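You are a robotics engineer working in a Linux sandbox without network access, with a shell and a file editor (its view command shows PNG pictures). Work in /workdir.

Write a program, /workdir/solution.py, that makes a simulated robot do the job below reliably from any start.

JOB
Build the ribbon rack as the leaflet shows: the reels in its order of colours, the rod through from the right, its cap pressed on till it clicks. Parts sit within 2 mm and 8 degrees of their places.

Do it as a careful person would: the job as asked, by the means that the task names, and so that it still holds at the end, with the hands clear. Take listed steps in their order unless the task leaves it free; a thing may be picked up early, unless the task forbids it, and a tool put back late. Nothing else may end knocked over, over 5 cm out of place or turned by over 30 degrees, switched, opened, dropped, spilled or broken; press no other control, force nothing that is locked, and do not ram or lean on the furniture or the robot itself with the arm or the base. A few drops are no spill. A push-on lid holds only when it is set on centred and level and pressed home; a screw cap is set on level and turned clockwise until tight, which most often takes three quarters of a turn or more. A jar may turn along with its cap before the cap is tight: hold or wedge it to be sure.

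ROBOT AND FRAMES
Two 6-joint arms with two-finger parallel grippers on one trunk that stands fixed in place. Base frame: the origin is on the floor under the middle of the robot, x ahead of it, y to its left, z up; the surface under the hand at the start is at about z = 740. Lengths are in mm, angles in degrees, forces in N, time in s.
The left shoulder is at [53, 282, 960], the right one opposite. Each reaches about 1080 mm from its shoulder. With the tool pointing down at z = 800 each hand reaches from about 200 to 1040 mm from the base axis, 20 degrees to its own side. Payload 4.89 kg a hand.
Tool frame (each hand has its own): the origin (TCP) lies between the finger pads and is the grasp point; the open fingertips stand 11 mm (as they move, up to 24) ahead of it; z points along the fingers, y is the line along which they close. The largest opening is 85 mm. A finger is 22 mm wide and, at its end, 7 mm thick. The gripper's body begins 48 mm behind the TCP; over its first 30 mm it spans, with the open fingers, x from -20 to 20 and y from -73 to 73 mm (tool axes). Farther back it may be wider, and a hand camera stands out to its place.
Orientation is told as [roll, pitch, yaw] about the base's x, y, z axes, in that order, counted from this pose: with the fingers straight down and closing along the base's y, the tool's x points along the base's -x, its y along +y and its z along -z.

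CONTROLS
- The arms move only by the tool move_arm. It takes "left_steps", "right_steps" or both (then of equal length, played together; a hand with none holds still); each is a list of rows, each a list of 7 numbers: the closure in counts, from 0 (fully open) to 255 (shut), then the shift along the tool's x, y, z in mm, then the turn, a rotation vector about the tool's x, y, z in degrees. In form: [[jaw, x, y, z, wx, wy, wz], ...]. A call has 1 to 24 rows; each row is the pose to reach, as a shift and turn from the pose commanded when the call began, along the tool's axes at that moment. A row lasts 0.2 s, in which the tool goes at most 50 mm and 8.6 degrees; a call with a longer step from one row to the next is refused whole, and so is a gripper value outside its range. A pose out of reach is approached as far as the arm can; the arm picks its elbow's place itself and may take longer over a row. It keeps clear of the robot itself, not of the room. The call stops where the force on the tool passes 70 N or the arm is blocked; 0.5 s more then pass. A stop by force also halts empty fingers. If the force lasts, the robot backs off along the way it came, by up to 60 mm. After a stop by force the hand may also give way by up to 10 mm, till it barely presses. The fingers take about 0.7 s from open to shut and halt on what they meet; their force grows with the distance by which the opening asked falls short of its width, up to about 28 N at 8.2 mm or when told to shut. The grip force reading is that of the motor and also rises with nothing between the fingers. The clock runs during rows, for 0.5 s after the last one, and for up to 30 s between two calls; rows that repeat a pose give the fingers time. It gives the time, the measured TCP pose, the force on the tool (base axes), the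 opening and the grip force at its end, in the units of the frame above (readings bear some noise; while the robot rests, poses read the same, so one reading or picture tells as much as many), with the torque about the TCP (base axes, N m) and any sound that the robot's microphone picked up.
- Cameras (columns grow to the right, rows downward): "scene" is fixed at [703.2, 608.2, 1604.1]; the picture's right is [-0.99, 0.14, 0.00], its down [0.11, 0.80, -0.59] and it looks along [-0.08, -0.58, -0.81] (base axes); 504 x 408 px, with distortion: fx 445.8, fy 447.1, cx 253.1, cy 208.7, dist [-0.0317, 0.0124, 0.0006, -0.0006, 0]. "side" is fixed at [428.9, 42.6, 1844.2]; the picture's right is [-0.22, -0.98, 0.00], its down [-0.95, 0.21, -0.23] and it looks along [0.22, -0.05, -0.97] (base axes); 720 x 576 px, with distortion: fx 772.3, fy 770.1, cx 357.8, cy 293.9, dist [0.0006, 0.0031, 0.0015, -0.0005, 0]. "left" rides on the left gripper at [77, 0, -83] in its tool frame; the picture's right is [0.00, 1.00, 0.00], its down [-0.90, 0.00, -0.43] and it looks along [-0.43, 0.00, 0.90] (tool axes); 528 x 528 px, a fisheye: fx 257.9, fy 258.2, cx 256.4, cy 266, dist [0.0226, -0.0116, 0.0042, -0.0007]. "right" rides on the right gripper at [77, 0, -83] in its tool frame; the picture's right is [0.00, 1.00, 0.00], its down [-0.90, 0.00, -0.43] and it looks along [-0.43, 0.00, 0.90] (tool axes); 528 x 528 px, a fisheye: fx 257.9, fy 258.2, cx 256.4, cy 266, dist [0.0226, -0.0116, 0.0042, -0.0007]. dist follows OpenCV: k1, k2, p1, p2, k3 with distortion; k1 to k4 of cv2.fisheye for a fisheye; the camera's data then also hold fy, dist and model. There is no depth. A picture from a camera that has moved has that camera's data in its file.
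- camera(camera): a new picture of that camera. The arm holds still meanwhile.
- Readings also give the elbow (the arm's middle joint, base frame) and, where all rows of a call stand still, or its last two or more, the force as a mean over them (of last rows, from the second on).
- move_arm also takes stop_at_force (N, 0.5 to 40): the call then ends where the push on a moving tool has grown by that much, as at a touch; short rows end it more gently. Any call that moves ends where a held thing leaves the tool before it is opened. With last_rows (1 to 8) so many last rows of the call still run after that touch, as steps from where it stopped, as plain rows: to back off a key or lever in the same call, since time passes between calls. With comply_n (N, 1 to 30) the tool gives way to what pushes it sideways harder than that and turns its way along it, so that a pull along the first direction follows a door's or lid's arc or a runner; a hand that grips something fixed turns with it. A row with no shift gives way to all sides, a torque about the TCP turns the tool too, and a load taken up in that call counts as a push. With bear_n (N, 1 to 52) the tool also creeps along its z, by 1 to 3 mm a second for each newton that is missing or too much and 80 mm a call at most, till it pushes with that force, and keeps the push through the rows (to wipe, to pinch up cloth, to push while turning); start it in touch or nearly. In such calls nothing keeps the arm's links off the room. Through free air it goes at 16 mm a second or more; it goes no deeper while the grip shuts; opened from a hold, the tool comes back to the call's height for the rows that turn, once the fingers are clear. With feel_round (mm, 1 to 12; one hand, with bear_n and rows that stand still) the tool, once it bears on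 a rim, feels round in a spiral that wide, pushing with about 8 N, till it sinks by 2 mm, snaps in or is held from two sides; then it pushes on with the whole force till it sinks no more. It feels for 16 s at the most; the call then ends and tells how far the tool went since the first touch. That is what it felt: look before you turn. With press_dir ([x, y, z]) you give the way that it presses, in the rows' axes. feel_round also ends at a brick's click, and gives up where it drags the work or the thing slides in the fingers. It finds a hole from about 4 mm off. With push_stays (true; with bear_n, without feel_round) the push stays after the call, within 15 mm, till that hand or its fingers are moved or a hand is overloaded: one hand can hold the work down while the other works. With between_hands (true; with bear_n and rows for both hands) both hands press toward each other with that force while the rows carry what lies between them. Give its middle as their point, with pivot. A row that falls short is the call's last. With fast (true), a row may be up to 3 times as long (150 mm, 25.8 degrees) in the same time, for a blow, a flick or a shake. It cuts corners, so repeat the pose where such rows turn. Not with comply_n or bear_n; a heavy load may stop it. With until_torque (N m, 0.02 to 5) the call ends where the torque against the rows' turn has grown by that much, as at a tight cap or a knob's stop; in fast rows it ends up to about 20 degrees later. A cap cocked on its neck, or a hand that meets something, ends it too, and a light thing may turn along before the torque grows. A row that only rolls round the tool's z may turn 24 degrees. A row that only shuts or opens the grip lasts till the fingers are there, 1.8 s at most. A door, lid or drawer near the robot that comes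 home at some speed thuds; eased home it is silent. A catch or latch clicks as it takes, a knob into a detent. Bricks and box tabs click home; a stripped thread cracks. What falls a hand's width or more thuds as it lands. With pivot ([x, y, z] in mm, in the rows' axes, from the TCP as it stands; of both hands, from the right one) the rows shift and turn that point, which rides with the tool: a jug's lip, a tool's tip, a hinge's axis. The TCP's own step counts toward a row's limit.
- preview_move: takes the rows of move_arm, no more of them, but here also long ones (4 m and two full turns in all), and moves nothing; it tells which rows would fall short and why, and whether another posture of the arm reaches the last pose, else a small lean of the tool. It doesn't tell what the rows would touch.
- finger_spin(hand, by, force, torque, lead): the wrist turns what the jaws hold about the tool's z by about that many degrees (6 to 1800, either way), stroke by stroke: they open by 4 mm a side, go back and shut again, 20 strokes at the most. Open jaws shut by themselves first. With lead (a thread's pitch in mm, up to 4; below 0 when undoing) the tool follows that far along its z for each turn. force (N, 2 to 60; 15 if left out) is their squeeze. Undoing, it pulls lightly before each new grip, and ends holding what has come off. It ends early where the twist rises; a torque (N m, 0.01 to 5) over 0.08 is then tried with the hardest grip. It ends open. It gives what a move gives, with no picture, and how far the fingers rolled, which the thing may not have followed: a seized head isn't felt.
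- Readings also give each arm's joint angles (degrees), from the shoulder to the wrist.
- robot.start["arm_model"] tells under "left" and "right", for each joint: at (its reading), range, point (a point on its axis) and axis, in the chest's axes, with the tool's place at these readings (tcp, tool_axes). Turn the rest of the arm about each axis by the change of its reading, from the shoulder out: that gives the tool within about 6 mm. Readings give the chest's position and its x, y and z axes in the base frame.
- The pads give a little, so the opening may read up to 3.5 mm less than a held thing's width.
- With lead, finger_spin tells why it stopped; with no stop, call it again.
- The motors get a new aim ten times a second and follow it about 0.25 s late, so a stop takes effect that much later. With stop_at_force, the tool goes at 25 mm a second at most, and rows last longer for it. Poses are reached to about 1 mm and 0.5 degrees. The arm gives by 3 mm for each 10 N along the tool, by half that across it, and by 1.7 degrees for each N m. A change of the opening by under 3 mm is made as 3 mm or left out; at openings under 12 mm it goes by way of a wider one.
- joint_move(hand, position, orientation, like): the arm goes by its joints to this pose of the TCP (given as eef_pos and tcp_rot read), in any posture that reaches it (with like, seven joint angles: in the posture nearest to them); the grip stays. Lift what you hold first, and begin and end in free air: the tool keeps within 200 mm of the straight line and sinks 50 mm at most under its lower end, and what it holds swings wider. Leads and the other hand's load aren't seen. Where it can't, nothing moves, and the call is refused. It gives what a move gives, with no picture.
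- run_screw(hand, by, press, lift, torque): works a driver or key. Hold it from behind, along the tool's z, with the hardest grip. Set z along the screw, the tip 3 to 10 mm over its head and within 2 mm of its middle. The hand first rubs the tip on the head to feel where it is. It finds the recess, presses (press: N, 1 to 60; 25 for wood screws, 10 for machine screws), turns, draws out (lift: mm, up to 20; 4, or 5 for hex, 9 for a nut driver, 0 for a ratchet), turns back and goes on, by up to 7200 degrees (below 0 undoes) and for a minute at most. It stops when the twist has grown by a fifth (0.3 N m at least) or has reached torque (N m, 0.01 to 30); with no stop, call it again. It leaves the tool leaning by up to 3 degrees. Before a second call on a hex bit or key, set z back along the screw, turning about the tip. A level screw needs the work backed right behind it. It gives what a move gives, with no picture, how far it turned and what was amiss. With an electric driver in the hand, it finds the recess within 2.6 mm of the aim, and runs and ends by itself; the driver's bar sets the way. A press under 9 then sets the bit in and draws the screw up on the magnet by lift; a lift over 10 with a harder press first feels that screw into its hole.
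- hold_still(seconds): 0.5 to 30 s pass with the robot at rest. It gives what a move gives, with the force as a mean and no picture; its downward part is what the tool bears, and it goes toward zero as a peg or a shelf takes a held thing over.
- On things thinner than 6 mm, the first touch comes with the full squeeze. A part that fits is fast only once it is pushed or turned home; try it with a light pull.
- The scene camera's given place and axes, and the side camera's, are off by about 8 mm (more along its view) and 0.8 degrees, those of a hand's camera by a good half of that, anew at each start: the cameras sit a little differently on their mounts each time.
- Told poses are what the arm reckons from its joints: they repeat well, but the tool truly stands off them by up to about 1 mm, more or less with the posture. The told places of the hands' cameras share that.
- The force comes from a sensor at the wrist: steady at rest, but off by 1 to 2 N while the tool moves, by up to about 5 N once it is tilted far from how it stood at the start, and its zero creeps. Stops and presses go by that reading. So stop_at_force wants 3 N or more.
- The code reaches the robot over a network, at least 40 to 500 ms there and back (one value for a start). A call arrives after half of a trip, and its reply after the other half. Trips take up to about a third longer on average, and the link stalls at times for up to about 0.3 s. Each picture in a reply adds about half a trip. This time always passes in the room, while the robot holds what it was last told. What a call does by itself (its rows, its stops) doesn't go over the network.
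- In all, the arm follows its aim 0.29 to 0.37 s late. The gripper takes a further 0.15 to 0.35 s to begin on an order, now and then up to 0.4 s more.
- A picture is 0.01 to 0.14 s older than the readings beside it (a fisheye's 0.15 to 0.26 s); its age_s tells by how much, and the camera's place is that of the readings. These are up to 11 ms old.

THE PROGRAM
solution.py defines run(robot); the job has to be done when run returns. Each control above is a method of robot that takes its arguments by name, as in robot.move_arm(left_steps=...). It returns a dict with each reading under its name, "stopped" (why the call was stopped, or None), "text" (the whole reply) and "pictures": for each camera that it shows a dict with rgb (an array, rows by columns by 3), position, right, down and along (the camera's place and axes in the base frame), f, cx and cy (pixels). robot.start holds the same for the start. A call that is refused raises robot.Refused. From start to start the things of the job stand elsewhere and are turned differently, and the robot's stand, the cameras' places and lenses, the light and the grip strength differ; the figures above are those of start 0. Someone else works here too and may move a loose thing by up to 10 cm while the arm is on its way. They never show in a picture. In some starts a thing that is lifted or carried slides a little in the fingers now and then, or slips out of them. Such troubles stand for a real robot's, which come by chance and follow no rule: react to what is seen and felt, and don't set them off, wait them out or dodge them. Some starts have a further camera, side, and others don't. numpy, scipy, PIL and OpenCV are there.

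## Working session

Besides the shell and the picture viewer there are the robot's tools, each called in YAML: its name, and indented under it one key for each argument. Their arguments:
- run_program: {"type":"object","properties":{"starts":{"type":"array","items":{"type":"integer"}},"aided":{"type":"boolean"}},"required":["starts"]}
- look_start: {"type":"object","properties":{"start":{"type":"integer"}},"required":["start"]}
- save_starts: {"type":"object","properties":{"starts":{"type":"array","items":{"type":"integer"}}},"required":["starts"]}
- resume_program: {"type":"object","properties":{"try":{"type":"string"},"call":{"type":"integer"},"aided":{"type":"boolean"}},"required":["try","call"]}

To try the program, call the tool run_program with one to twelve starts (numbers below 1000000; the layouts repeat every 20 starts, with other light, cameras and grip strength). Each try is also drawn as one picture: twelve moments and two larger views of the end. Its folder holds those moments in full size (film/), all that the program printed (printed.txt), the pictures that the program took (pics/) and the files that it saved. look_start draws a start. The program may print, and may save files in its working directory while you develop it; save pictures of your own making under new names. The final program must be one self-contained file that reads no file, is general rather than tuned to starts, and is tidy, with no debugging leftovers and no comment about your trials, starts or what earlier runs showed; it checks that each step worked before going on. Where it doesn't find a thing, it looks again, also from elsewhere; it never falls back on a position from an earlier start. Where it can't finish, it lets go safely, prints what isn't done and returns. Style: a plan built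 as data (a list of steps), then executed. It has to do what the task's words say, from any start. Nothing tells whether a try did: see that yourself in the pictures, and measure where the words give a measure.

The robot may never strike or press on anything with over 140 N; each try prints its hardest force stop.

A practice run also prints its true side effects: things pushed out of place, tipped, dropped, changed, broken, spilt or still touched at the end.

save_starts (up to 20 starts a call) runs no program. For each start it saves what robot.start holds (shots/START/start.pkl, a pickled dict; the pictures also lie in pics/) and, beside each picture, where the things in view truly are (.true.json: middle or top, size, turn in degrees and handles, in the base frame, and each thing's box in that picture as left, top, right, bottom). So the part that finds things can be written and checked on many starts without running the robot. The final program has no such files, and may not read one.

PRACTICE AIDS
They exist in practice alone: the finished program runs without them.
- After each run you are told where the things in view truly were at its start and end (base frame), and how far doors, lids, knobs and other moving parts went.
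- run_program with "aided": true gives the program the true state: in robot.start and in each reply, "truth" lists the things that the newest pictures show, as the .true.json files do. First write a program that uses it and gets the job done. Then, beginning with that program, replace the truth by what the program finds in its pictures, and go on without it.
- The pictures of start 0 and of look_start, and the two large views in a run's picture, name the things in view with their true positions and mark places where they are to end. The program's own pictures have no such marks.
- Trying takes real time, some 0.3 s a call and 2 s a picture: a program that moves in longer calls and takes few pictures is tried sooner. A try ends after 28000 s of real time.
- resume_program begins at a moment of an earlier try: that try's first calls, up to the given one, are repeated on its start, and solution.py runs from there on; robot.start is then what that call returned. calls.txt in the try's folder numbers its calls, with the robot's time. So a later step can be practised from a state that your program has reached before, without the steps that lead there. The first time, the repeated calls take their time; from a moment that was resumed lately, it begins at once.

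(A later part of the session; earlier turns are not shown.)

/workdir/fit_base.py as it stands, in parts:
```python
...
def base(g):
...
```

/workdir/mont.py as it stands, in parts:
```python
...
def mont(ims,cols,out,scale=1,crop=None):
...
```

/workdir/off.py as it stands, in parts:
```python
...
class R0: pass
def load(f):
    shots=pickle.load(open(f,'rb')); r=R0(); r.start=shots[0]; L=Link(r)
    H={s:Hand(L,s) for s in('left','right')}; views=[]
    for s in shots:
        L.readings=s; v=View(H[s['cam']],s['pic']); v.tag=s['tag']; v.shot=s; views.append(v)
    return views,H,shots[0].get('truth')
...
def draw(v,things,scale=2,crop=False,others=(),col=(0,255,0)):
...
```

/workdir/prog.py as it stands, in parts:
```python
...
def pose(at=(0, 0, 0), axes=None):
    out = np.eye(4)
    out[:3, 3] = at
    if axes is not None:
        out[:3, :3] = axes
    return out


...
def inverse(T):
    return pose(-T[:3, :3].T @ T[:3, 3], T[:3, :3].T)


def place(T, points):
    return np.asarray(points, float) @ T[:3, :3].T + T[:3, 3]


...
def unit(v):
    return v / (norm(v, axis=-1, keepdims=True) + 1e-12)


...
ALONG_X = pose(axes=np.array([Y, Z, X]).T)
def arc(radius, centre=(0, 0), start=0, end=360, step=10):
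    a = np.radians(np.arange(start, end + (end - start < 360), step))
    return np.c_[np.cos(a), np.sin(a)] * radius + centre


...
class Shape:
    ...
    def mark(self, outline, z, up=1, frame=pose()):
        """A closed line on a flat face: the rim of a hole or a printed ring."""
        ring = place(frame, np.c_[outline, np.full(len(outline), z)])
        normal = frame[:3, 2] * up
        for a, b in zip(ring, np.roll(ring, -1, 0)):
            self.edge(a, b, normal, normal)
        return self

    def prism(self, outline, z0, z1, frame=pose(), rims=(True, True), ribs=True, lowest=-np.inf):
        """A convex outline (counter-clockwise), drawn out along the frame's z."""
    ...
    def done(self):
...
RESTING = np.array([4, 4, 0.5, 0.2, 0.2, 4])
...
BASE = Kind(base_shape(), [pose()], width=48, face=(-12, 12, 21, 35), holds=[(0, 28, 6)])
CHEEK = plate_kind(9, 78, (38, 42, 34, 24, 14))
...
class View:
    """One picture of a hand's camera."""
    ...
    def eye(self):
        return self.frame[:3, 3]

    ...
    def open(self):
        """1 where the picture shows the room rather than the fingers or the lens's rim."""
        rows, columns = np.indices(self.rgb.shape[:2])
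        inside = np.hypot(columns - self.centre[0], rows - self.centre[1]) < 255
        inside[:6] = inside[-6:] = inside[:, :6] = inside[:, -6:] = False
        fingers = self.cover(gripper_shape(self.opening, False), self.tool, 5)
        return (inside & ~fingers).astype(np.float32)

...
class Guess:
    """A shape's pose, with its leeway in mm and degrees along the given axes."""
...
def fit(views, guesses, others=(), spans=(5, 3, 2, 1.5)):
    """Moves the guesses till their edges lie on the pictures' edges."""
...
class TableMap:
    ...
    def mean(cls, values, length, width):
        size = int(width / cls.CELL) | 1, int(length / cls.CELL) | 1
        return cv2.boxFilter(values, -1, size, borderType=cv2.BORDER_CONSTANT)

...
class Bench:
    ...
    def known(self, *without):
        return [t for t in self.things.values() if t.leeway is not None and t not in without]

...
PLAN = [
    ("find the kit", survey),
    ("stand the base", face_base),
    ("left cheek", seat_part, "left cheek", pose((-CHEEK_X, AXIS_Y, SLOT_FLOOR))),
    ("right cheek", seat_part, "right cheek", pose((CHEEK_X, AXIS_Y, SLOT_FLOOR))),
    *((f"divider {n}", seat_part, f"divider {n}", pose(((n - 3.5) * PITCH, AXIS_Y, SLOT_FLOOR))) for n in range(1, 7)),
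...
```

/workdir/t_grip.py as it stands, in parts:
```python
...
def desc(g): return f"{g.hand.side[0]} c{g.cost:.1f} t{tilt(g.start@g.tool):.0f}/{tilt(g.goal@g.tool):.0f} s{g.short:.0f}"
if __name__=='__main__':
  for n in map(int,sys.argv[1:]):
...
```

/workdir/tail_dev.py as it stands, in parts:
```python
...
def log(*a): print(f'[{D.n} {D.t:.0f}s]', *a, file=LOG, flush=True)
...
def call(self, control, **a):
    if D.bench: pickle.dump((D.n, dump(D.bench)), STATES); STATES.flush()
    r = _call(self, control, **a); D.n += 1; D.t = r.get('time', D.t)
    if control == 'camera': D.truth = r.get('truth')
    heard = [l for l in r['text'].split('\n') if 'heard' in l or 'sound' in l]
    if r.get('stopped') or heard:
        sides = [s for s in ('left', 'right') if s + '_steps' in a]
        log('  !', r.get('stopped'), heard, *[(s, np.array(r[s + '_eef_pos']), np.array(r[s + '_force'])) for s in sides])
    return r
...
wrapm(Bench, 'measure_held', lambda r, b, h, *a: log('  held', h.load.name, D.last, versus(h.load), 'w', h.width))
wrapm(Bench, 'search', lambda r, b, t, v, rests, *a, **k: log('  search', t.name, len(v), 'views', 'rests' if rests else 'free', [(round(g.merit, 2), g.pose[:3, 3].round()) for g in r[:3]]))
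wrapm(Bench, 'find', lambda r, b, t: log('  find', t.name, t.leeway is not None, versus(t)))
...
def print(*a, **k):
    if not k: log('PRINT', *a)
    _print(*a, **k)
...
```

```bash
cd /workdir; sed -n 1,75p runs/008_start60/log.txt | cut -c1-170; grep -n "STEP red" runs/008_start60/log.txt
```

```text
[0 0s] STEP find the kit cpu 0
[18 29s]   search base 8 views rests [(np.float64(1.82), array([714., -27., 740.])), (np.float64(1.74), array([714., -28., 741.])), (np.float64(1.73), array([714., -28., 
[41 91s]   search holder 8 views rests [(np.float64(1.49), array([718., 283., 739.])), (np.float64(1.45), array([718., 284., 739.])), (np.float64(-0.96), array([741.,  24
[41 91s]   search reel 8 views rests [(np.float64(2.04), array([ 821., -188.,  751.])), (np.float64(2.04), array([ 621., -295.,  751.])), (np.float64(1.96), array([ 722.,
[41 91s]   search ruler 8 views rests [(np.float64(2.0), array([514., -41., 740.])), (np.float64(2.0), array([514., -41., 740.])), (np.float64(2.0), array([514., -41., 74
[41 91s]   search rod 8 views rests [(np.float64(1.41), array([ 833., -103.,  760.])), (np.float64(0.91), array([818.,  74., 760.])), (np.float64(0.82), array([822., -54.
[41 91s]   search cap 8 views rests [(np.float64(1.72), array([ 613., -180.,  740.])), (np.float64(-0.43), array([787., 301., 740.])), (np.float64(-0.51), array([747., 31
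[41 91s] STEP stand the base cpu 33
[41 91s] STEP left cheek cpu 33
[41 91s]   grip left cheek left c0.9 t0/0 s0
[43 120s]   sight left cheek m1.52 q0.93 n74 moved[-0.2  0.3  2. ] 0.5deg cpu0.2 err[-0.7  1.   0.8]
[45 125s]   sight left cheek m1.52 q0.94 n73 moved[ 0.3 -0.2  0. ] 0.2deg cpu0.2 err[-0.4  0.9  0.8]
[46 128s]   fingers left 0 -> 48.1
[48 132s]   held left cheek m1.39 q0.92 n67 moved[ 0.5 -0.   0. ] 0.1deg cpu0.1 err[0.1 0.3 0.5] w 48.1
[48 132s]   sight base m1.06 q0.75 n137 moved[-0.6  0.1  0.4] 0.1deg cpu0.2 err[-0.5  0.6  0.3]
[50 134s]   held left cheek m1.41 q0.95 n69 moved[0.  0.1 0.1] 0.1deg cpu0.1 err[0.2 0.6 1. ] w 48.1
[50 134s]   sight base m1.08 q0.76 n137 moved[-0.  -0.1 -0.1] 0.1deg cpu0.2 err[-0.6  0.6  0.1]
[53 141s]   held left cheek m1.21 q0.90 n44 moved[0.  0.1 0.2] 0.3deg cpu0.1 err[0.2 0.6 1. ] w 48.1
[53 141s]   sight base m1.01 q0.76 n105 moved[0.2 0.2 0. ] 0.1deg cpu0.2 err[-0.3  0.7  0.2]
[53 141s]   seat left cheek [ 0.  -0.1  0.5] 0.3
[53 141s]   seat left cheek [ 0.  -0.1  0.5] 0.3
[54 143s]   fingers left 54 -> 54.1
[56 146s]   sight base m1.71 q0.86 n340 moved[-0.4 -0.3 -0. ] 0.0deg cpu0.2 err[-0.7  0.4  0.2]
[56 146s]   sight left cheek m1.50 q0.94 n73 moved[-0.3 -0.2  0.6] 0.6deg cpu0.1 err[-0.1  0.4  1.1]
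[56 146s]   seat left cheek [-0.1 -0.1  0.6] 0.4
[56 146s] STEP right cheek cpu 35
[56 146s]   grip right cheek left c2.0 t4/4 s0
[58 151s]   sight right cheek m1.50 q0.93 n74 moved[-0.4  0.8  1.9] 0.1deg cpu0.2 err[-0.5  0.5  0.9]
[60 155s]   sight right cheek m1.56 q0.90 n70 moved[-0.  0. -0.] 0.3deg cpu0.1 err[-0.5  0.6  0.8]
[61 158s]   fingers left 0 -> 48.1
[63 163s]   held right cheek m1.72 q0.97 n71 moved[0.1 0.1 0.1] 0.2deg cpu0.1 err[0.3 0.9 0.9] w 48.1
[63 163s]   sight base m1.83 q0.85 n332 moved[ 1.8  0.1 -0. ] 0.1deg cpu0.2 err[1.1 0.6 0.2]
[65 168s]   ! stopped in row 9 (left hand): the force on the tool changed by as much as was asked; the commanded pose now lies on the row's line, as far along as the tool
[66 168s]   held right cheek m1.47 q0.97 n56 moved[-0.   0.   0.2] 0.6deg cpu0.1 err[0.1 0.8 1. ] w 48.1
[66 168s]   sight base m1.77 q0.89 n318 moved[-0.1  0.  -0.2] 0.1deg cpu0.2 err[ 1.1  0.6 -0.1]
[66 168s]   seat right cheek [ 0.9 -0.1 12.9] 0.6
[68 171s]   held right cheek m1.73 q0.97 n71 moved[ 0.  -0.1 -0.3] 0.5deg cpu0.1 err[0.3 0.8 1. ] w 48.1
[68 171s]   sight base m1.82 q0.85 n329 moved[-0.   0.2  0.3] 0.0deg cpu0.2 err[1.  0.7 0.2]
[70 176s]   ! stopped in row 8 (left hand): the force on the tool changed by as much as was asked; the commanded pose now lies on the row's line, as far along as the tool
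[71 176s]   held right cheek m1.44 q0.98 n47 moved[-0.  -0.   0.1] 0.3deg cpu0.1 err[-0.   0.6  0.3] w 48.1
[71 176s]   sight base m1.71 q0.85 n301 moved[-0.1 -0.  -0.3] 0.1deg cpu0.2 err[ 0.9  0.7 -0.1]
[71 176s]   seat right cheek [ 0.3 -0.3 12.2] 0.3
[73 179s]   held right cheek m1.73 q0.97 n71 moved[ 0.   0.1 -0. ] 0.3deg cpu0.1 err[-0.   0.6  0.5] w 48.1
[73 179s]   sight base m1.82 q0.86 n334 moved[-0.1 -0.1  0.3] 0.1deg cpu0.2 err[0.9 0.6 0.2]
[76 185s]   held right cheek m1.30 q0.98 n40 moved[-0.   0.1  0.2] 0.4deg cpu0.1 err[-0.5  0.8  1.3] w 48.1
[76 185s]   sight base m1.70 q0.86 n284 moved[-0.2 -0.2 -0. ] 0.2deg cpu0.2 err[0.7 0.4 0.2]
[76 185s]   seat right cheek [-0.4 -0.1  0.9] 0.7
[76 185s]   seat right cheek [-0.4 -0.1  0.9] 0.7
[77 188s]   fingers left 54 -> 54.1
[79 190s]   sight base m1.87 q0.88 n353 moved[-0.   0.1 -0.2] 0.1deg cpu0.3 err[0.7 0.4 0. ]
[79 190s]   sight right cheek m1.64 q0.97 n68 moved[-0.3 -0.   0.9] 0.5deg cpu0.1 err[0.2 0.8 1.2]
[79 190s]   seat right cheek [-0.2 -0.4  1. ] 0.2
[79 190s] STEP divider 1 cpu 40
[79 190s]   grip divider 1 left c1.2 t4/4 s0
[81 196s]   sight divider 1 m1.49 q0.90 n63 moved[0.1 0.4 2.1] 0.4deg cpu0.1 err[-0.1  0.2  0.9]
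[83 200s]   sight divider 1 m1.59 q0.90 n62 moved[0.2 0.  0.1] 0.5deg cpu0.2 err[0.1 0.2 1. ]
[84 203s]   fingers left 0 -> 48.1
[86 206s]   held divider 1 m1.11 q0.83 n50 moved[ 0.1 -0.2 -0.2] 0.4deg cpu0.1 err[0.1 0.6 0.4] w 48.1
[86 206s]   sight base m1.33 q0.84 n205 moved[-1.4 -0.6 -0.1] 0.2deg cpu0.2 err[-0.7 -0.2 -0.1]
[89 212s]   held divider 1 m0.96 q0.93 n25 moved[0.1 0.4 0.5] 0.4deg cpu0.1 err[-0.3  0.5  1.2] w 48.1
[89 212s]   sight base m1.21 q0.76 n168 moved[0.1 0.2 0.3] 0.1deg cpu0.2 err[-0.6  0.   0.2]
[89 212s]   seat divider 1 [-0.4 -0.1  0.7] 0.8
[89 212s]   seat divider 1 [-0.4 -0.1  0.7] 0.8
[90 215s]   fingers left 54 -> 54.1
[92 217s]   sight base m1.67 q0.87 n398 moved[-0.1  0.2 -0.1] 0.1deg cpu0.2 err[-0.8  0.2  0.1]
[92 217s]   sight divider 1 m1.18 q0.90 n54 moved[-0.2 -0.1  0.6] 0.3deg cpu0.1 err[-0.5  0.4  1.1]
[92 217s]   seat divider 1 [-0.1 -0.1  0.7] 0.5
[92 217s] STEP divider 2 cpu 42
[92 217s]   grip divider 2 left c1.2 t4/4 s0
[94 222s]   sight divider 2 m1.59 q0.94 n66 moved[0.4 1.  1.7] 0.3deg cpu0.1 err[-0.1  1.   0.7]
[96 226s]   sight divider 2 m1.65 q0.88 n61 moved[-0.1 -0.1  0.1] 0.2deg cpu0.2 err[-0.2  1.   0.8]
[97 230s]   fingers left 0 -> 48.1
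[99 233s]   held divider 2 m1.38 q0.96 n66 moved[ 0.4 -0.   0. ] 0.4deg cpu0.1 err[-0.1  0.3  1. ] w 48.1
[99 233s]   sight base m1.40 q0.87 n236 moved[0.2 0.  0.2] 0.0deg cpu0.2 err[-0.6  0.2  0.3]
[102 239s]   held divider 2 m0.93 q0.69 n27 moved[-0.   0.1 -0. ] 0.7deg cpu0.1 err[-0.1  0.1  0.7] w 48.1
173:[187 426s] STEP red reel cpu 60
```

```bash
cd /workdir && sed -i "s/\[(round(g.merit, 2), g.pose\[:3, 3\].round()) for g in r\[:3\]\]/*[f'{g.merit:.2f}{g.pose[:3, 3].round()}' for g in r[:3]]/; s/log('  !', r.get('stopped'), heard/log('  !', (r.get('stopped') or '')[:75], heard/" tail_dev.py; sed -n 173,200p runs/008_start60/log.txt | cut -c1-170; grep -n -B8 "PRINT div" runs/008_start6?/log.txt | cut -c18-170; grep -c '!' runs/008_start6?/log.txt
```

```text
[187 426s] STEP red reel cpu 60
[187 426s]   grip red reel right c6.0 t49/41 s0
[191 440s]   sight red reel m1.90 q0.73 n66 moved[-0.   0.4  0.3] 0.1deg cpu0.1 err[-0.5  1.1  0.7]
[193 445s]   sight red reel m1.71 q0.84 n32 moved[ 5.3 -5.6  0. ] 0.1deg cpu0.1 err[ 4.8 -4.5  0.7]
[194 447s]   grip red reel right c6.0 t49/41 s0
[196 450s]   sight red reel m1.95 q0.77 n69 moved[-5.2  5.2  0.1] 0.0deg cpu0.1 err[-0.4  0.7  0.8]
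[196 450s]   grip red reel right c6.0 t49/41 s0
[198 454s]   sight red reel m1.88 q0.73 n66 moved[-0.2  0.3 -0.1] 0.1deg cpu0.1 err[-0.6  1.   0.6]
[200 458s]   sight red reel m1.78 q0.84 n32 moved[ 5.2 -5.4  0. ] 0.0deg cpu0.1 err[ 4.6 -4.4  0.7]
[201 461s]   grip red reel right c6.0 t49/41 s0
[203 464s]   sight red reel m1.80 q0.66 n59 moved[-5.   5.3  0.2] 0.0deg cpu0.1 err[-0.4  0.9  0.8]
[203 464s] PRINT red reel: the red reel could not be gripped
[205 468s]   grip red reel right c6.0 t49/41 s0
[207 471s]   sight red reel m1.96 q0.79 n71 moved[ 0.4 -0.1 -0.2] 0.0deg cpu0.1 err[-0.1  0.8  0.6]
[209 475s]   sight red reel m1.76 q0.87 n33 moved[ 4.6 -5.5  0.3] 0.1deg cpu0.1 err[ 4.6 -4.7  0.9]
[210 478s]   grip red reel right c6.0 t49/41 s0
[212 481s]   sight red reel m2.01 q0.82 n74 moved[-4.7  5.1 -0.3] 0.0deg cpu0.1 err[-0.1  0.4  0.6]
[212 481s]   grip red reel right c6.0 t49/41 s0
[214 485s]   sight red reel m1.93 q0.78 n70 moved[-0.4  0.5  0. ] 0.0deg cpu0.2 err[-0.5  1.   0.6]
[216 489s]   sight red reel m1.76 q0.82 n33 moved[ 5.3 -5.6  0.2] 0.1deg cpu0.1 err[ 4.8 -4.7  0.8]
[217 492s]   grip red reel right c6.0 t49/41 s0
[219 495s]   sight red reel m2.02 q0.83 n75 moved[-5.1  5.1 -0.3] 0.0deg cpu0.1 err[-0.2  0.4  0.6]
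[219 495s] PRINT red reel: the red reel could not be gripped
[221 499s]   grip red reel right c6.0 t49/41 s0
[223 503s]   sight red reel m1.91 q0.76 n68 moved[-0.4  0.5  0.1] 0.1deg cpu0.1 err[-0.6  0.9  0.7]
[225 507s]   sight red reel m1.61 q0.74 n28 moved[ 5.3 -5.4  0.1] 0.1deg cpu0.1 err[ 4.7 -4.4  0.8]
[226 509s]   grip red reel right c6.0 t49/41 s0
[228 512s]   sight red reel m2.00 q0.81 n73 moved[-5.   5.  -0.4] 0.1deg cpu0.1 err[-0.3  0.6  0.4]
log.txt-120-[141 326s]   held divider 5 m1.05 q0.82 n32 moved[0.  0.1 0.2] 0.2deg cpu0.1 err[-0.6  0.9  1.3] w 48.1
log.txt-121-[141 326s]   sight base m1.30 q0.78 n144 moved[-0.2 -0.1  0.4] 0.1deg cpu0.2 err[0.  0.3 0.6]
log.txt-122-[141 326s]   seat divider 5 [-0.3  0.2  0.6] 0.4
log.txt-123-[141 326s]   seat divider 5 [-0.3  0.2  0.6] 0.4
log.txt-124-[142 329s]   fingers left 54 -> 54.1
log.txt-125-[144 331s]   sight base m1.51 q0.85 n275 moved[ 0.   0.1 -0.2] 0.0deg cpu0.2 err[0.1 0.3 0.4]
log.txt-126-[144 331s]   sight divider 5 m1.17 q0.86 n50 moved[0.1 1.8 0.3] 2.6deg cpu0.1 err[-0.6  0.7  1. ]
log.txt-127-[144 331s]   seat divider 5 [-2.   0.1  0.5] 2.9
log.txt:128:[144 331s] PRINT divider 5: the divider 5 does not sit right

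log.txt-47-[81 206s] STEP divider 1 cpu 40
log.txt-48-[81 206s]   grip divider 1 left c1.1 t0/0 s0
log.txt-49-[83 211s]   sight divider 1 m1.50 q0.91 n64 moved[0.3 0.5 1.7] 0.5deg cpu0.1 err[0.  0.4 0.7]
log.txt-50-[85 215s]   sight divider 1 m1.74 q0.97 n67 moved[-0.2 -0.1  0.4] 0.7deg cpu0.1 err[-0.2  0.3  1.1]
log.txt-51-[86 218s]   fingers left 0 -> 47.9
log.txt-52-[88 221s]   held divider 1 m1.30 q0.97 n62 moved[ 0.1 -0.1 -0.2] 0.4deg cpu0.1 err[-0.2 -0.1  0.9] w 47.9
log.txt-53-[88 221s]   sight base m1.37 q0.90 n203 moved[-0.8 -0.7  0.2] 0.1deg cpu0.2 err[-0.5 -0.1  0.1]
log.txt-54-[91 227s]   held divider 1 m0.72 q0.72 n23 moved[-0.1 -7.5 -3.6] 5.7deg cpu0.1 err[-0.7  0.6  1.1] w 47.9
log.txt:55:[91 227s] PRINT divider 1: the divider 1 does not show in the fingers

log.txt-76-[114 271s]   sight divider 2 m1.56 q0.90 n63 moved[-0.   0.7  1.5] 0.2deg cpu0.2 err[-0.4 -0.5  0.6]
log.txt-77-[116 275s]   sight divider 2 m1.61 q0.87 n60 moved[-0.   0.3  0.5] 0.4deg cpu0.2 err[-0.4 -0.2  1.1]
log.txt-78-[117 278s]   fingers left 0 -> 47.9
log.txt-79-[119 282s]   held divider 2 m1.35 q0.93 n67 moved[-0.  -0.2 -4.7] 0.4deg cpu0.1 err[0.1 0.3 0.5] w 47.9
log.txt-80-[119 282s]   sight base m1.37 q0.86 n232 moved[ 0.1 -0.1  0.1] 0.1deg cpu0.2 err[-0.4  0.2  0.4]
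log.txt-81-[121 285s]   held divider 2 m1.28 q0.88 n63 moved[-0.1 -0.1 -0.1] 0.4deg cpu0.2 err[-0.1  0.4  1. ] w 47.9
log.txt-82-[121 285s]   sight base m1.39 q0.86 n249 moved[-0.   0.1 -0. ] 0.0deg cpu0.2 err[-0.4  0.3  0.3]
log.txt-83-[124 291s]   held divider 2 m0.86 q0.72 n28 moved[0.  0.4 0.3] 0.2deg cpu0.1 err[-0.6  0.   0.9] w 47.9
log.txt:84:[124 291s] PRINT divider 2: the divider 2 does not show in the fingers
runs/008_start60/log.txt:4
runs/008_start63/log.txt:3
```

```bash
cd /workdir && cat mont.py && cat runs/008_start60/pics/193_right.json | head -c 900; ls runs/008_start60/pics | sed -n 150,156p; cat > ov.py <<'E'
# usage: ov.py RUN n1 n2 ... [-c crop] [-r raw]; draws the program's world on its pictures
from off import *
import json
from PIL import Image
def states(run):
    f=open(f'/workdir/runs/{run}/states.pkl','rb'); S={}
    while True:
        try: n,s=pickle.load(f); S[n]=s
        except EOFError: return S
def bench_at(s):
    r=R0(); r.start=s['readings']; b=Bench(r); b.table=s['table']
    for k,v in s['things'].items(): b.things[k].__dict__.update(v)
    for h in b.hands: h.__dict__.update(s['hands'][h.side]); h.load=h.load and b.things[h.load]
    return b
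def view_at(run,n,S,b=None):
    off=min(S)
    f=glob.glob(f'/workdir/runs/{run}/pics/{n:03d}_*.png') or glob.glob(f'/workdir/runs/{run}/pics/{n-off:03d}_*.png'); f=f[0]
    j=json.load(open(f[:-4]+'.json')); j['rgb']=np.array(Image.open(f).convert('RGB')); side=f[:-4].split('_')[-1]
    own=bench_at(S[n]); v=View(getattr(own,side),j)
    if b: v.hand=getattr(b,side)
    return own,v
if __name__=='__main__':
    run=glob.glob(f'/workdir/runs/{sys.argv[1]}*')[0].split('/')[-1]; S=states(run); ims=[]
    args=sys.argv[2:]; raw='-r' in args; full='-f' in args
    for n in [int(a) for a in args if a[0]!='-']:
        b,v=view_at(run,n,S)
        im=draw(v,[] if raw else [(t.shape,t.pose) for t in b.known(b.room)],scale=2)
        im=cv2.resize(im,None,fx=.62,fy=.62,interpolation=cv2.INTER_AREA) if full else im[300:940,200:840]
        cv2.putText(im,str(n),(5,20),0,.7,(0,255,255),2); ims.append(im)
    k=min(len(ims),3 if len(ims)!=4 else 2)
    while len(ims)%k: ims.append(ims[0]*0)
    cv2.imwrite('/workdir/v/a.png',np.vstack([np.hstack(ims[i:i+k]) for i in range(0,len(ims),k)]))
E
python3 ov.py 008_start60 191 193 141 144
```

```text
import sys,pickle,cv2,numpy as np
def mont(ims,cols,out,scale=1,crop=None):
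    o=[]
    for im in ims:
        if crop: im=im[crop[1]:crop[3],crop[0]:crop[2]]
        if scale!=1: im=cv2.resize(im,None,fx=scale,fy=scale,interpolation=cv2.INTER_CUBIC)
        o.append(im)
    h=max(i.shape[0] for i in o); w=max(i.shape[1] for i in o)
    o=[cv2.copyMakeBorder(i,0,h-i.shape[0],0,w-i.shape[1],0) for i in o]
    while len(o)%cols: o.append(o[0]*0)
    cv2.imwrite(out,np.vstack([np.hstack(o[i:i+cols]) for i in range(0,len(o),cols)]))
def bgr(s): return np.ascontiguousarray(s['pic']['rgb'][:,:,::-1])
215_left.png
218_left.json
218_left.png
222_left.json
222_left.png
226_right.json
226_right.pngcat: runs/008_start60/pics/193_right.json: No such file or directory
Traceback (most recent call last):
  File "/workdir/ov.py", line 26, in <module>
    b,v=view_at(run,n,S)
        ~~~~~~~^^^^^^^^^
  File "/workdir/ov.py", line 17, in view_at
    f=glob.glob(f'/workdir/runs/{run}/pics/{n:03d}_*.png') or glob.glob(f'/workdir/runs/{run}/pics/{n-off:03d}_*.png'); f=f[0]
                                                                                                                          ~^^^
IndexError: list index out of range
```

View /workdir/v/a.png

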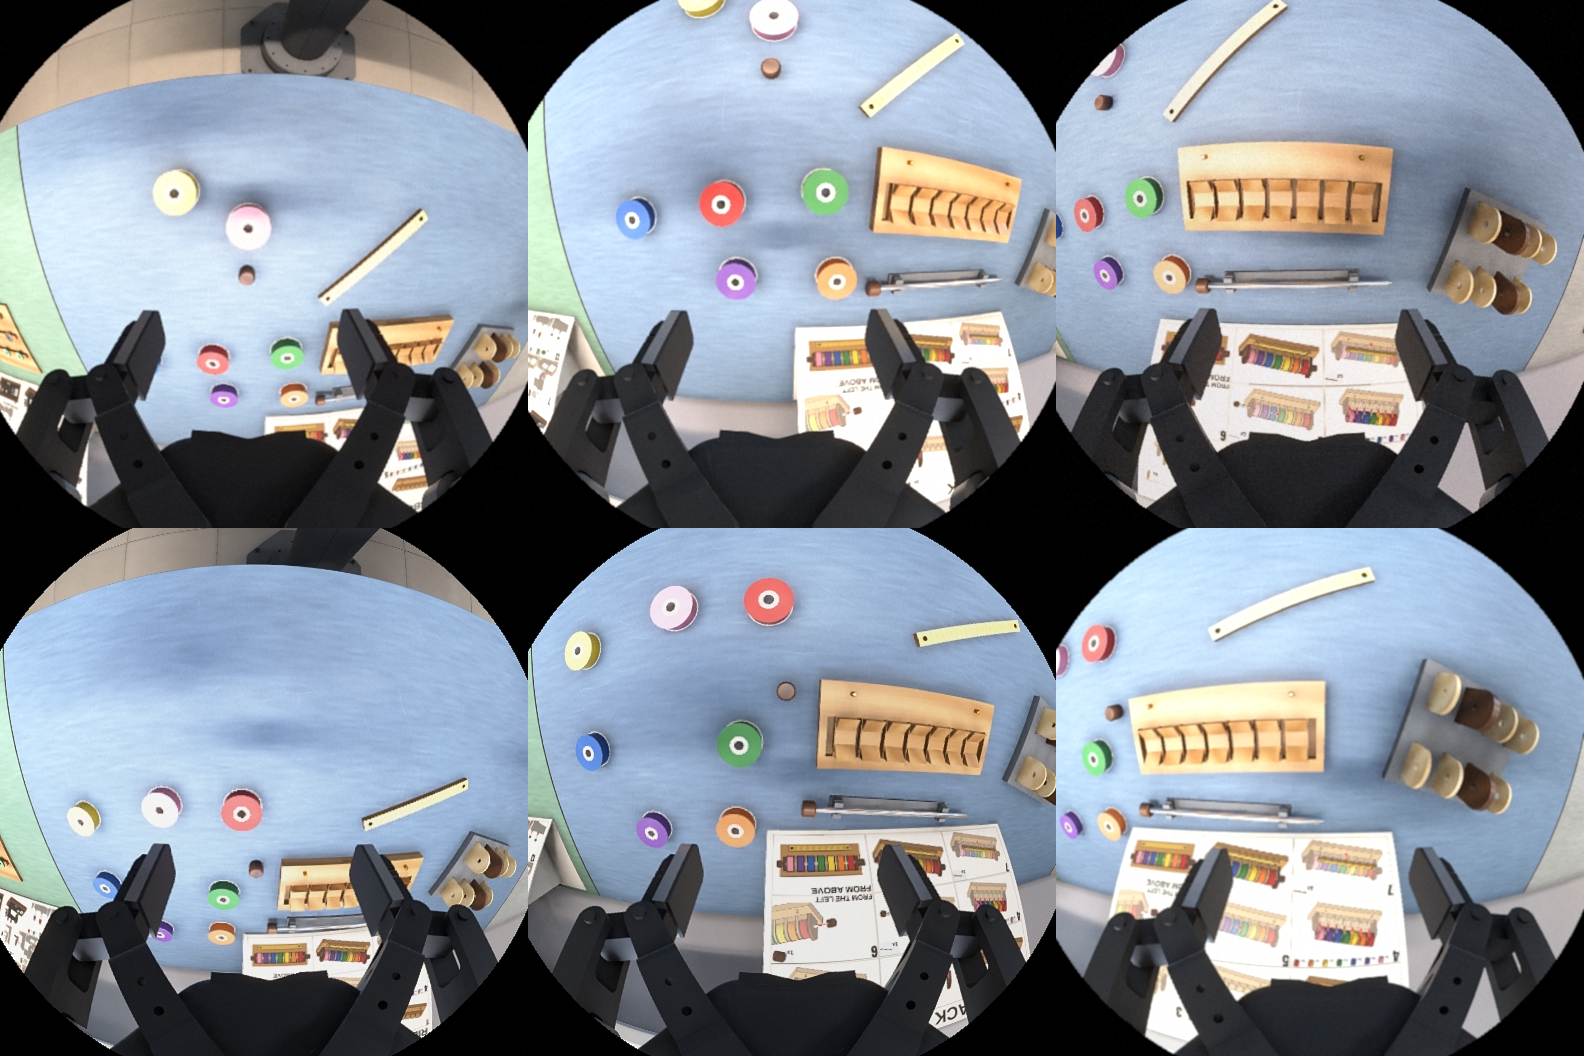

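```bash
cd /workdir && ls runs/008_start60/pics/*.png | xargs -n1 basename | tr '\n' ' '; grep camera runs/008_start60/calls.txt | awk '{print $1}' | tr '\n' ' '; cat runs/008_start60/pics/226_right.json | tr -d ' \n' | head -c 900
```

```text
000_left.png 000_right.png 000_scene.png 000_side.png 002_right.png 004_right.png 007_right.png 010_right.png 013_left.png 016_left.png 019_left.png 021_left.png 027_right.png 030_right.png 032_right.png 035_right.png 037_right.png 043_left.png 046_left.png 048_left.png 051_left.png 053_left.png 056_left.png 058_left.png 062_left.png 064_left.png 068_left.png 072_left.png 074_left.png 077_left.png 080_left.png 084_left.png 086_left.png 090_left.png 092_left.png 096_left.png 099_left.png 102_left.png 104_left.png 108_left.png 111_left.png 115_left.png 117_left.png 119_left.png 123_left.png 126_left.png 130_left.png 132_left.png 134_left.png 138_left.png 141_left.png 145_left.png 147_left.png 149_left.png 153_left.png 156_left.png 159_left.png 162_left.png 164_left.png 167_left.png 171_left.png 174_left.png 181_right.png 183_right.png 186_right.png 190_right.png 192_right.png 195_right.png 197_right.png 201_right.png 204_right.png 207_left.png 210_left.png 213_left.png 215_left.png 218_left.png 222_left.png 226_right.png 228_right.png 232_right.png 234_right.png 236_right.png 239_right.png 243_right.png 246_right.png 249_right.png 251_right.png 253_right.png 256_right.png 261_right.png 263_right.png 266_right.png 268_right.png 270_right.png 273_right.png 278_right.png 280_right.png 283_right.png 285_right.png 287_right.png 290_right.png 295_right.png 297_right.png 300_right.png 302_right.png 304_right.png 307_right.png 312_right.png 314_right.png 317_right.png 319_right.png 321_right.png 324_right.png 2 4 6 8 11 13 15 17 21 23 25 27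 29 33 35 37 39 41 43 45 48 50 53 56 58 60 63 66 68 71 73 76 79 81 83 86 89 92 94 96 99 102 105 107 109 112 115 118 120 122 125 128 131 133 135 138 141 144 150 152 155 158 160 163 165 168 171 174 176 179 181 184 187 191 193 196 198 200 203 207 209 212 214 216 219 223 225 228 230 232 235 239 241 244 246 248 251 255 257 260 262 264 267 271 273 276 278 280 283 {"position":[535.3,-213.3,808.5],"right":[0.6999,0.7143,-0.0014],"down":[0.1945,-0.1886,0.9626],"along":[0.6874,-0.6739,-0.2709],"f":257.9,"cx":256.4,"cy":266.0,"fy":258.2,"dist":[0.0226,-0.0116,0.0042,-0.0007],"model":"fisheye","age_s":0.205}
```

```bash
cd /workdir && python3 - <<'E'
s=open('ov.py').read()
a=s.index("    off=min(S)"); b=s.index("    j=json.load")
s=s[:a]+"""    cams=[int(l.split()[0]) for l in open(f'/workdir/runs/{run}/calls.txt') if 'camera' in l]
    files=sorted(glob.glob(f'/workdir/runs/{run}/pics/*.png'),key=lambda f:int(f.split('/')[-1].split('_')[0]))
    f=files[cams.index(n)-len(cams)]
"""+s[b:]
open('ov.py','w').write(s)
E
python3 ov.py 008_start60 191 193 141 144
```

```text
(no output)
```

View /workdir/v/a.png

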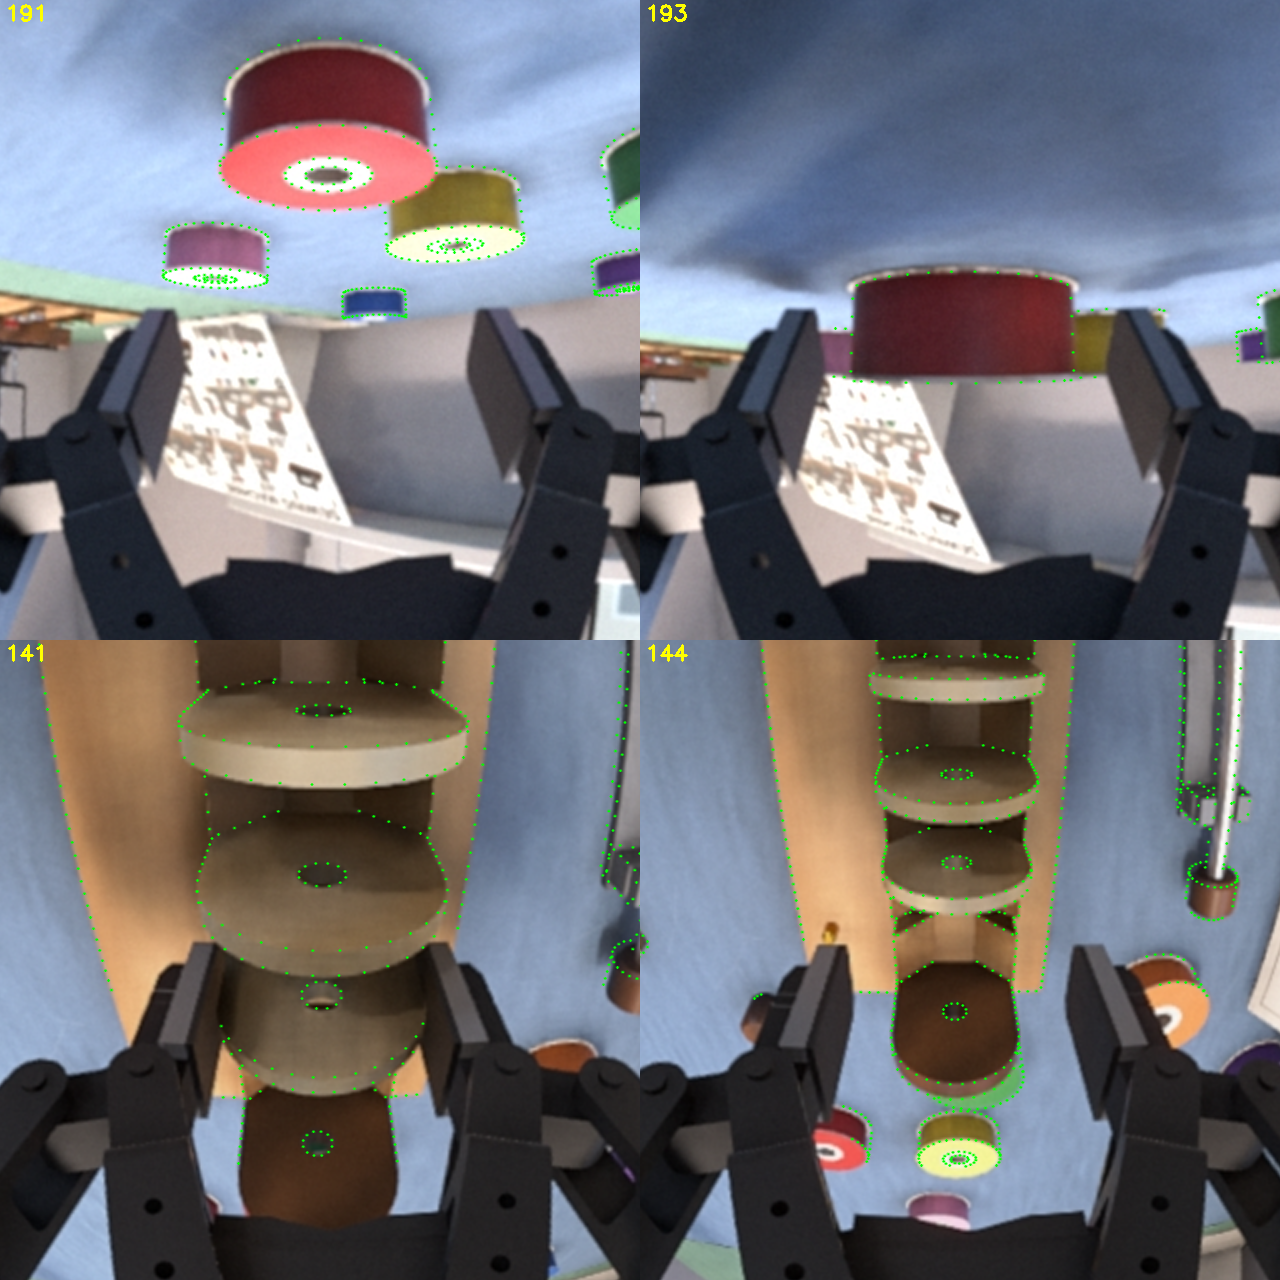

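```bash
cd /workdir && export OMP_NUM_THREADS=1 OPENBLAS_NUM_THREADS=1 && cat > t_z.py <<'E'
from ov import *
run='008_start60'; S=states(run)
ims=[]
for n,box in ((191,(200,160,330,265)),(193,(195,270,330,355))):
    b,v=view_at(run,n,S); im=v.rgb[box[1]:box[3],box[0]:box[2],::-1]; ims.append(cv2.resize(im,None,fx=6,fy=6,interpolation=cv2.INTER_CUBIC))
mont(ims,2,'v/a.png')
E
python3 t_z.py
cat > t_bias.py <<'E'
from ov import *
# seated plates: pose error against base, fitted in the same view
for run in ('008_start60','008_start63'):
    S=states(run); cams=[int(l.split()[0]) for l in open(f'runs/{run}/calls.txt') if 'camera' in l]
    seats={p[2]:p[3] for p in PLAN[2:10]}
    rows=[]
    for n in cams:
        if n not in S or n<45 or n>200: continue
        b,v=view_at(run,n,S)
        if norm(v.eye[:2]-b.base.pose[:2,3])>220: continue
        g=Guess(BASE.shape,b.base.pose,np.array([4,4,4,1,1,4])); fit([v],[g],[(t.shape,t.pose) for t in b.known(b.base)],(3,2,1.5,1.5))
        for k,seat in seats.items():
            t=b.things[k]
            if t.seat is None: continue
            p=Guess(t.shape,g.pose@seat,np.array([3,3,3,1,1,1.])); fit([v],[p],[(o.shape,o.pose) for o in b.known(t)],(3,2,1.5,1.5))
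            if p.support<35: continue
            e=place(inverse(g.pose)@p.pose,(0,0,42))-place(seat,(0,0,42)); eye=place(inverse(g.pose@seat),v.eye)-(0,0,42)
            rows.append([t.kind is CHEEK,*e,*eye,p.quality,e@unit(eye)])
    R=np.array(rows)
    for c in (0,1):
        for sgn in (-1,1):
            m=(R[:,0]==c)&(R[:,4]*sgn>30)
            if m.any(): print(run,'cheek' if c else 'div',sgn,m.sum(),'mean',R[m,1:].mean(0),'sd',R[m,1:4].std(0))
E
python3 t_bias.py
```

```text
008_start60 div -1 21 mean [ -0.05   0.02   0.24 -58.3   -2.24 125.36   0.88   0.23] sd [0.28 0.19 0.31]
008_start60 div 1 14 mean [  0.49   0.12   0.26 106.88   0.93 137.31   0.92   0.5 ] sd [0.25 0.18 0.12]
008_start60 cheek -1 11 mean [  -0.51   -0.27    0.73 -117.35   -2.02  135.2     0.93    0.91] sd [0.55 0.1  0.46]
008_start60 cheek 1 2 mean [  0.53  -0.24   0.5   46.1   -1.67 133.71   0.94   0.65] sd [0.1  0.02 0.03]
008_start63 div -1 24 mean [ -0.04   0.02   0.31 -58.57   2.9  134.42   0.87   0.3 ] sd [0.31 0.2  0.46]
008_start63 div 1 4 mean [  0.33   0.09   0.26  36.87   3.13 124.1    0.97   0.34] sd [0.08 0.06 0.12]
008_start63 cheek -1 13 mean [  -0.46   -0.02    0.66 -113.35    2.35  139.94    0.94    0.82] sd [0.4  0.27 0.31]
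008_start63 cheek 1 4 mean [  0.41  -0.22   0.4   45.11   1.93 134.     0.96   0.5 ] sd [0.09 0.08 0.08]
```

View /workdir/v/a.png

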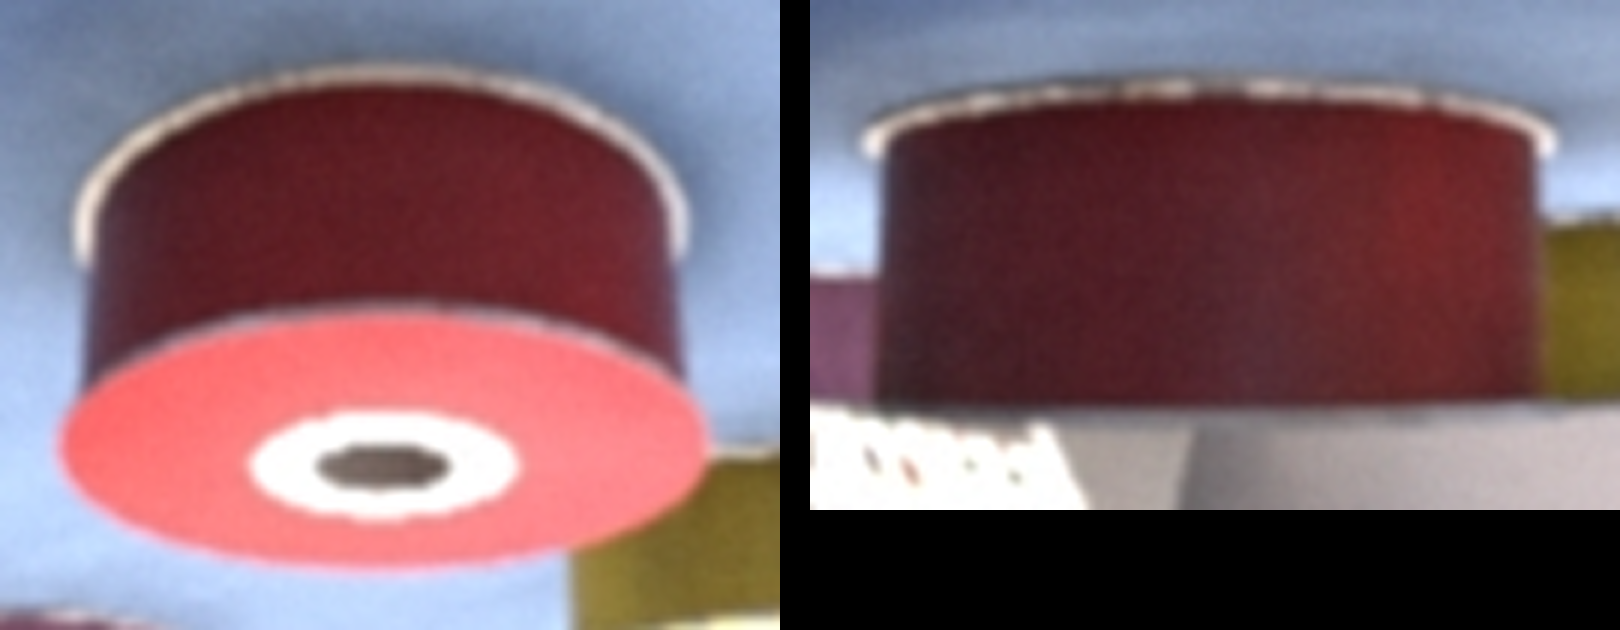

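```bash
cd /workdir && export OMP_NUM_THREADS=1 OPENBLAS_NUM_THREADS=1 && cat > t_z.py <<'E'
from ov import *
def reel(core,th,R=27):
    shape = Shape(4).prism(arc(core), th-11, 11-th, ALONG_X)
    for side in (1, -1):
        shape.prism(arc(R), *sorted((side*(11-th), side*11)), ALONG_X, rims=(side<0,side>0), ribs=False)
        shape.mark(arc(11, step=20), side * 11, side, ALONG_X)
        shape.mark(arc(6, step=30), side * 11, side, ALONG_X)
    return shape.done()
for run,ns in (('008_start60',(191,193)),('008_start63',None)):
    S=states(run)
    if ns is None:
        ns=[int(l.split()[0][1:]) for l in open(f'runs/{run}/log.txt') if 'sight red' in l][:2]
    V=[view_at(run,n,S) for n in ns]
    for core,th in itertools.product((25,25.3,25.6,26),(0.8,1.2,1.6)):
        sh=reel(core,th); out=[]
        for b,v in V:
            g=Guess(sh,V[0][0].things['red reel'].pose,RESTING); fit([v],[g],[],(4,3,2,1.5,1.5)); out+= [g.pose[:3,3].round(1),round(g.quality,2),g.support]
        print(core,th,*out)
E
python3 t_z.py
```

```text
25 0.8 [ 621.5 -294.9  751.7] 0.75 76 [ 624.1 -296.6  751.5] 0.59 39
25 1.2 [ 621.  -294.4  752. ] 0.81 83 [ 620.4 -294.5  751.8] 0.71 47
25 1.6 [ 620.4 -293.8  752.2] 0.83 85 [ 620.  -294.1  751.6] 0.55 36
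25.3 0.8 [ 621.5 -295.   751.7] 0.78 80 [ 623.1 -298.   751.5] 0.58 38
25.3 1.2 [ 621.2 -294.7  751.8] 0.85 87 [ 620.9 -294.9  751.8] 0.7 46
25.3 1.6 [ 620.7 -294.2  752.1] 0.9 92 [ 620.4 -294.1  751.6] 0.62 41
25.6 0.8 [ 622.1 -295.6  751.5] 0.78 80 [ 623.4 -297.8  751.5] 0.65 43
25.6 1.2 [ 621.6 -295.1  751.6] 0.82 84 [ 621.4 -295.1  751.8] 0.62 41
25.6 1.6 [ 621.2 -294.8  751.8] 0.83 85 [ 621.  -294.4  751.6] 0.67 44
26 0.8 [ 622.7 -296.1  751.3] 0.74 75 [ 623.6 -297.4  751.6] 0.79 52
26 1.2 [ 622.3 -295.8  751.4] 0.82 84 [ 622.2 -295.5  751.7] 0.59 39
26 1.6 [ 621.9 -295.2  751.5] 0.75 77 [ 621.5 -294.5  751.6] 0.61 40
25 0.8 [ 651.  -304.5  751.3] 0.75 77 [ 651.6 -304.8  751.4] 0.5 33
25 1.2 [ 651.  -303.4  751.7] 0.74 75 [ 651.6 -304.6  751.5] 0.62 41
25 1.6 [ 650.9 -302.4  752. ] 0.71 72 [ 650.6 -303.3  751.3] 0.61 40
25.3 0.8 [ 651.1 -304.7  751.3] 0.79 81 [ 651.3 -304.6  751.4] 0.55 36
25.3 1.2 [ 651.  -303.8  751.6] 0.81 83 [ 651.2 -304.4  751.4] 0.68 45
25.3 1.6 [ 651.  -302.9  751.8] 0.78 80 [ 651.  -303.6  751.4] 0.67 44
25.6 0.8 [ 651.  -305.1  751.2] 0.83 85 [ 650.9 -304.3  751.4] 0.64 42
25.6 1.2 [ 651.  -304.4  751.4] 0.88 90 [ 650.9 -304.3  751.4] 0.7 46
25.6 1.6 [ 651.  -303.8  751.6] 0.81 83 [ 650.9 -304.1  751.4] 0.79 52
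26 0.8 [ 651.  -305.7  751. ] 0.88 90 [ 650.9 -306.4  751.6] 0.62 41
26 1.2 [ 651.  -305.3  751.1] 0.83 85 [ 650.8 -305.7  751.5] 0.64 42
26 1.6 [ 651.1 -304.6  751.3] 0.85 87 [ 650.6 -304.3  751.4] 0.7 46
```

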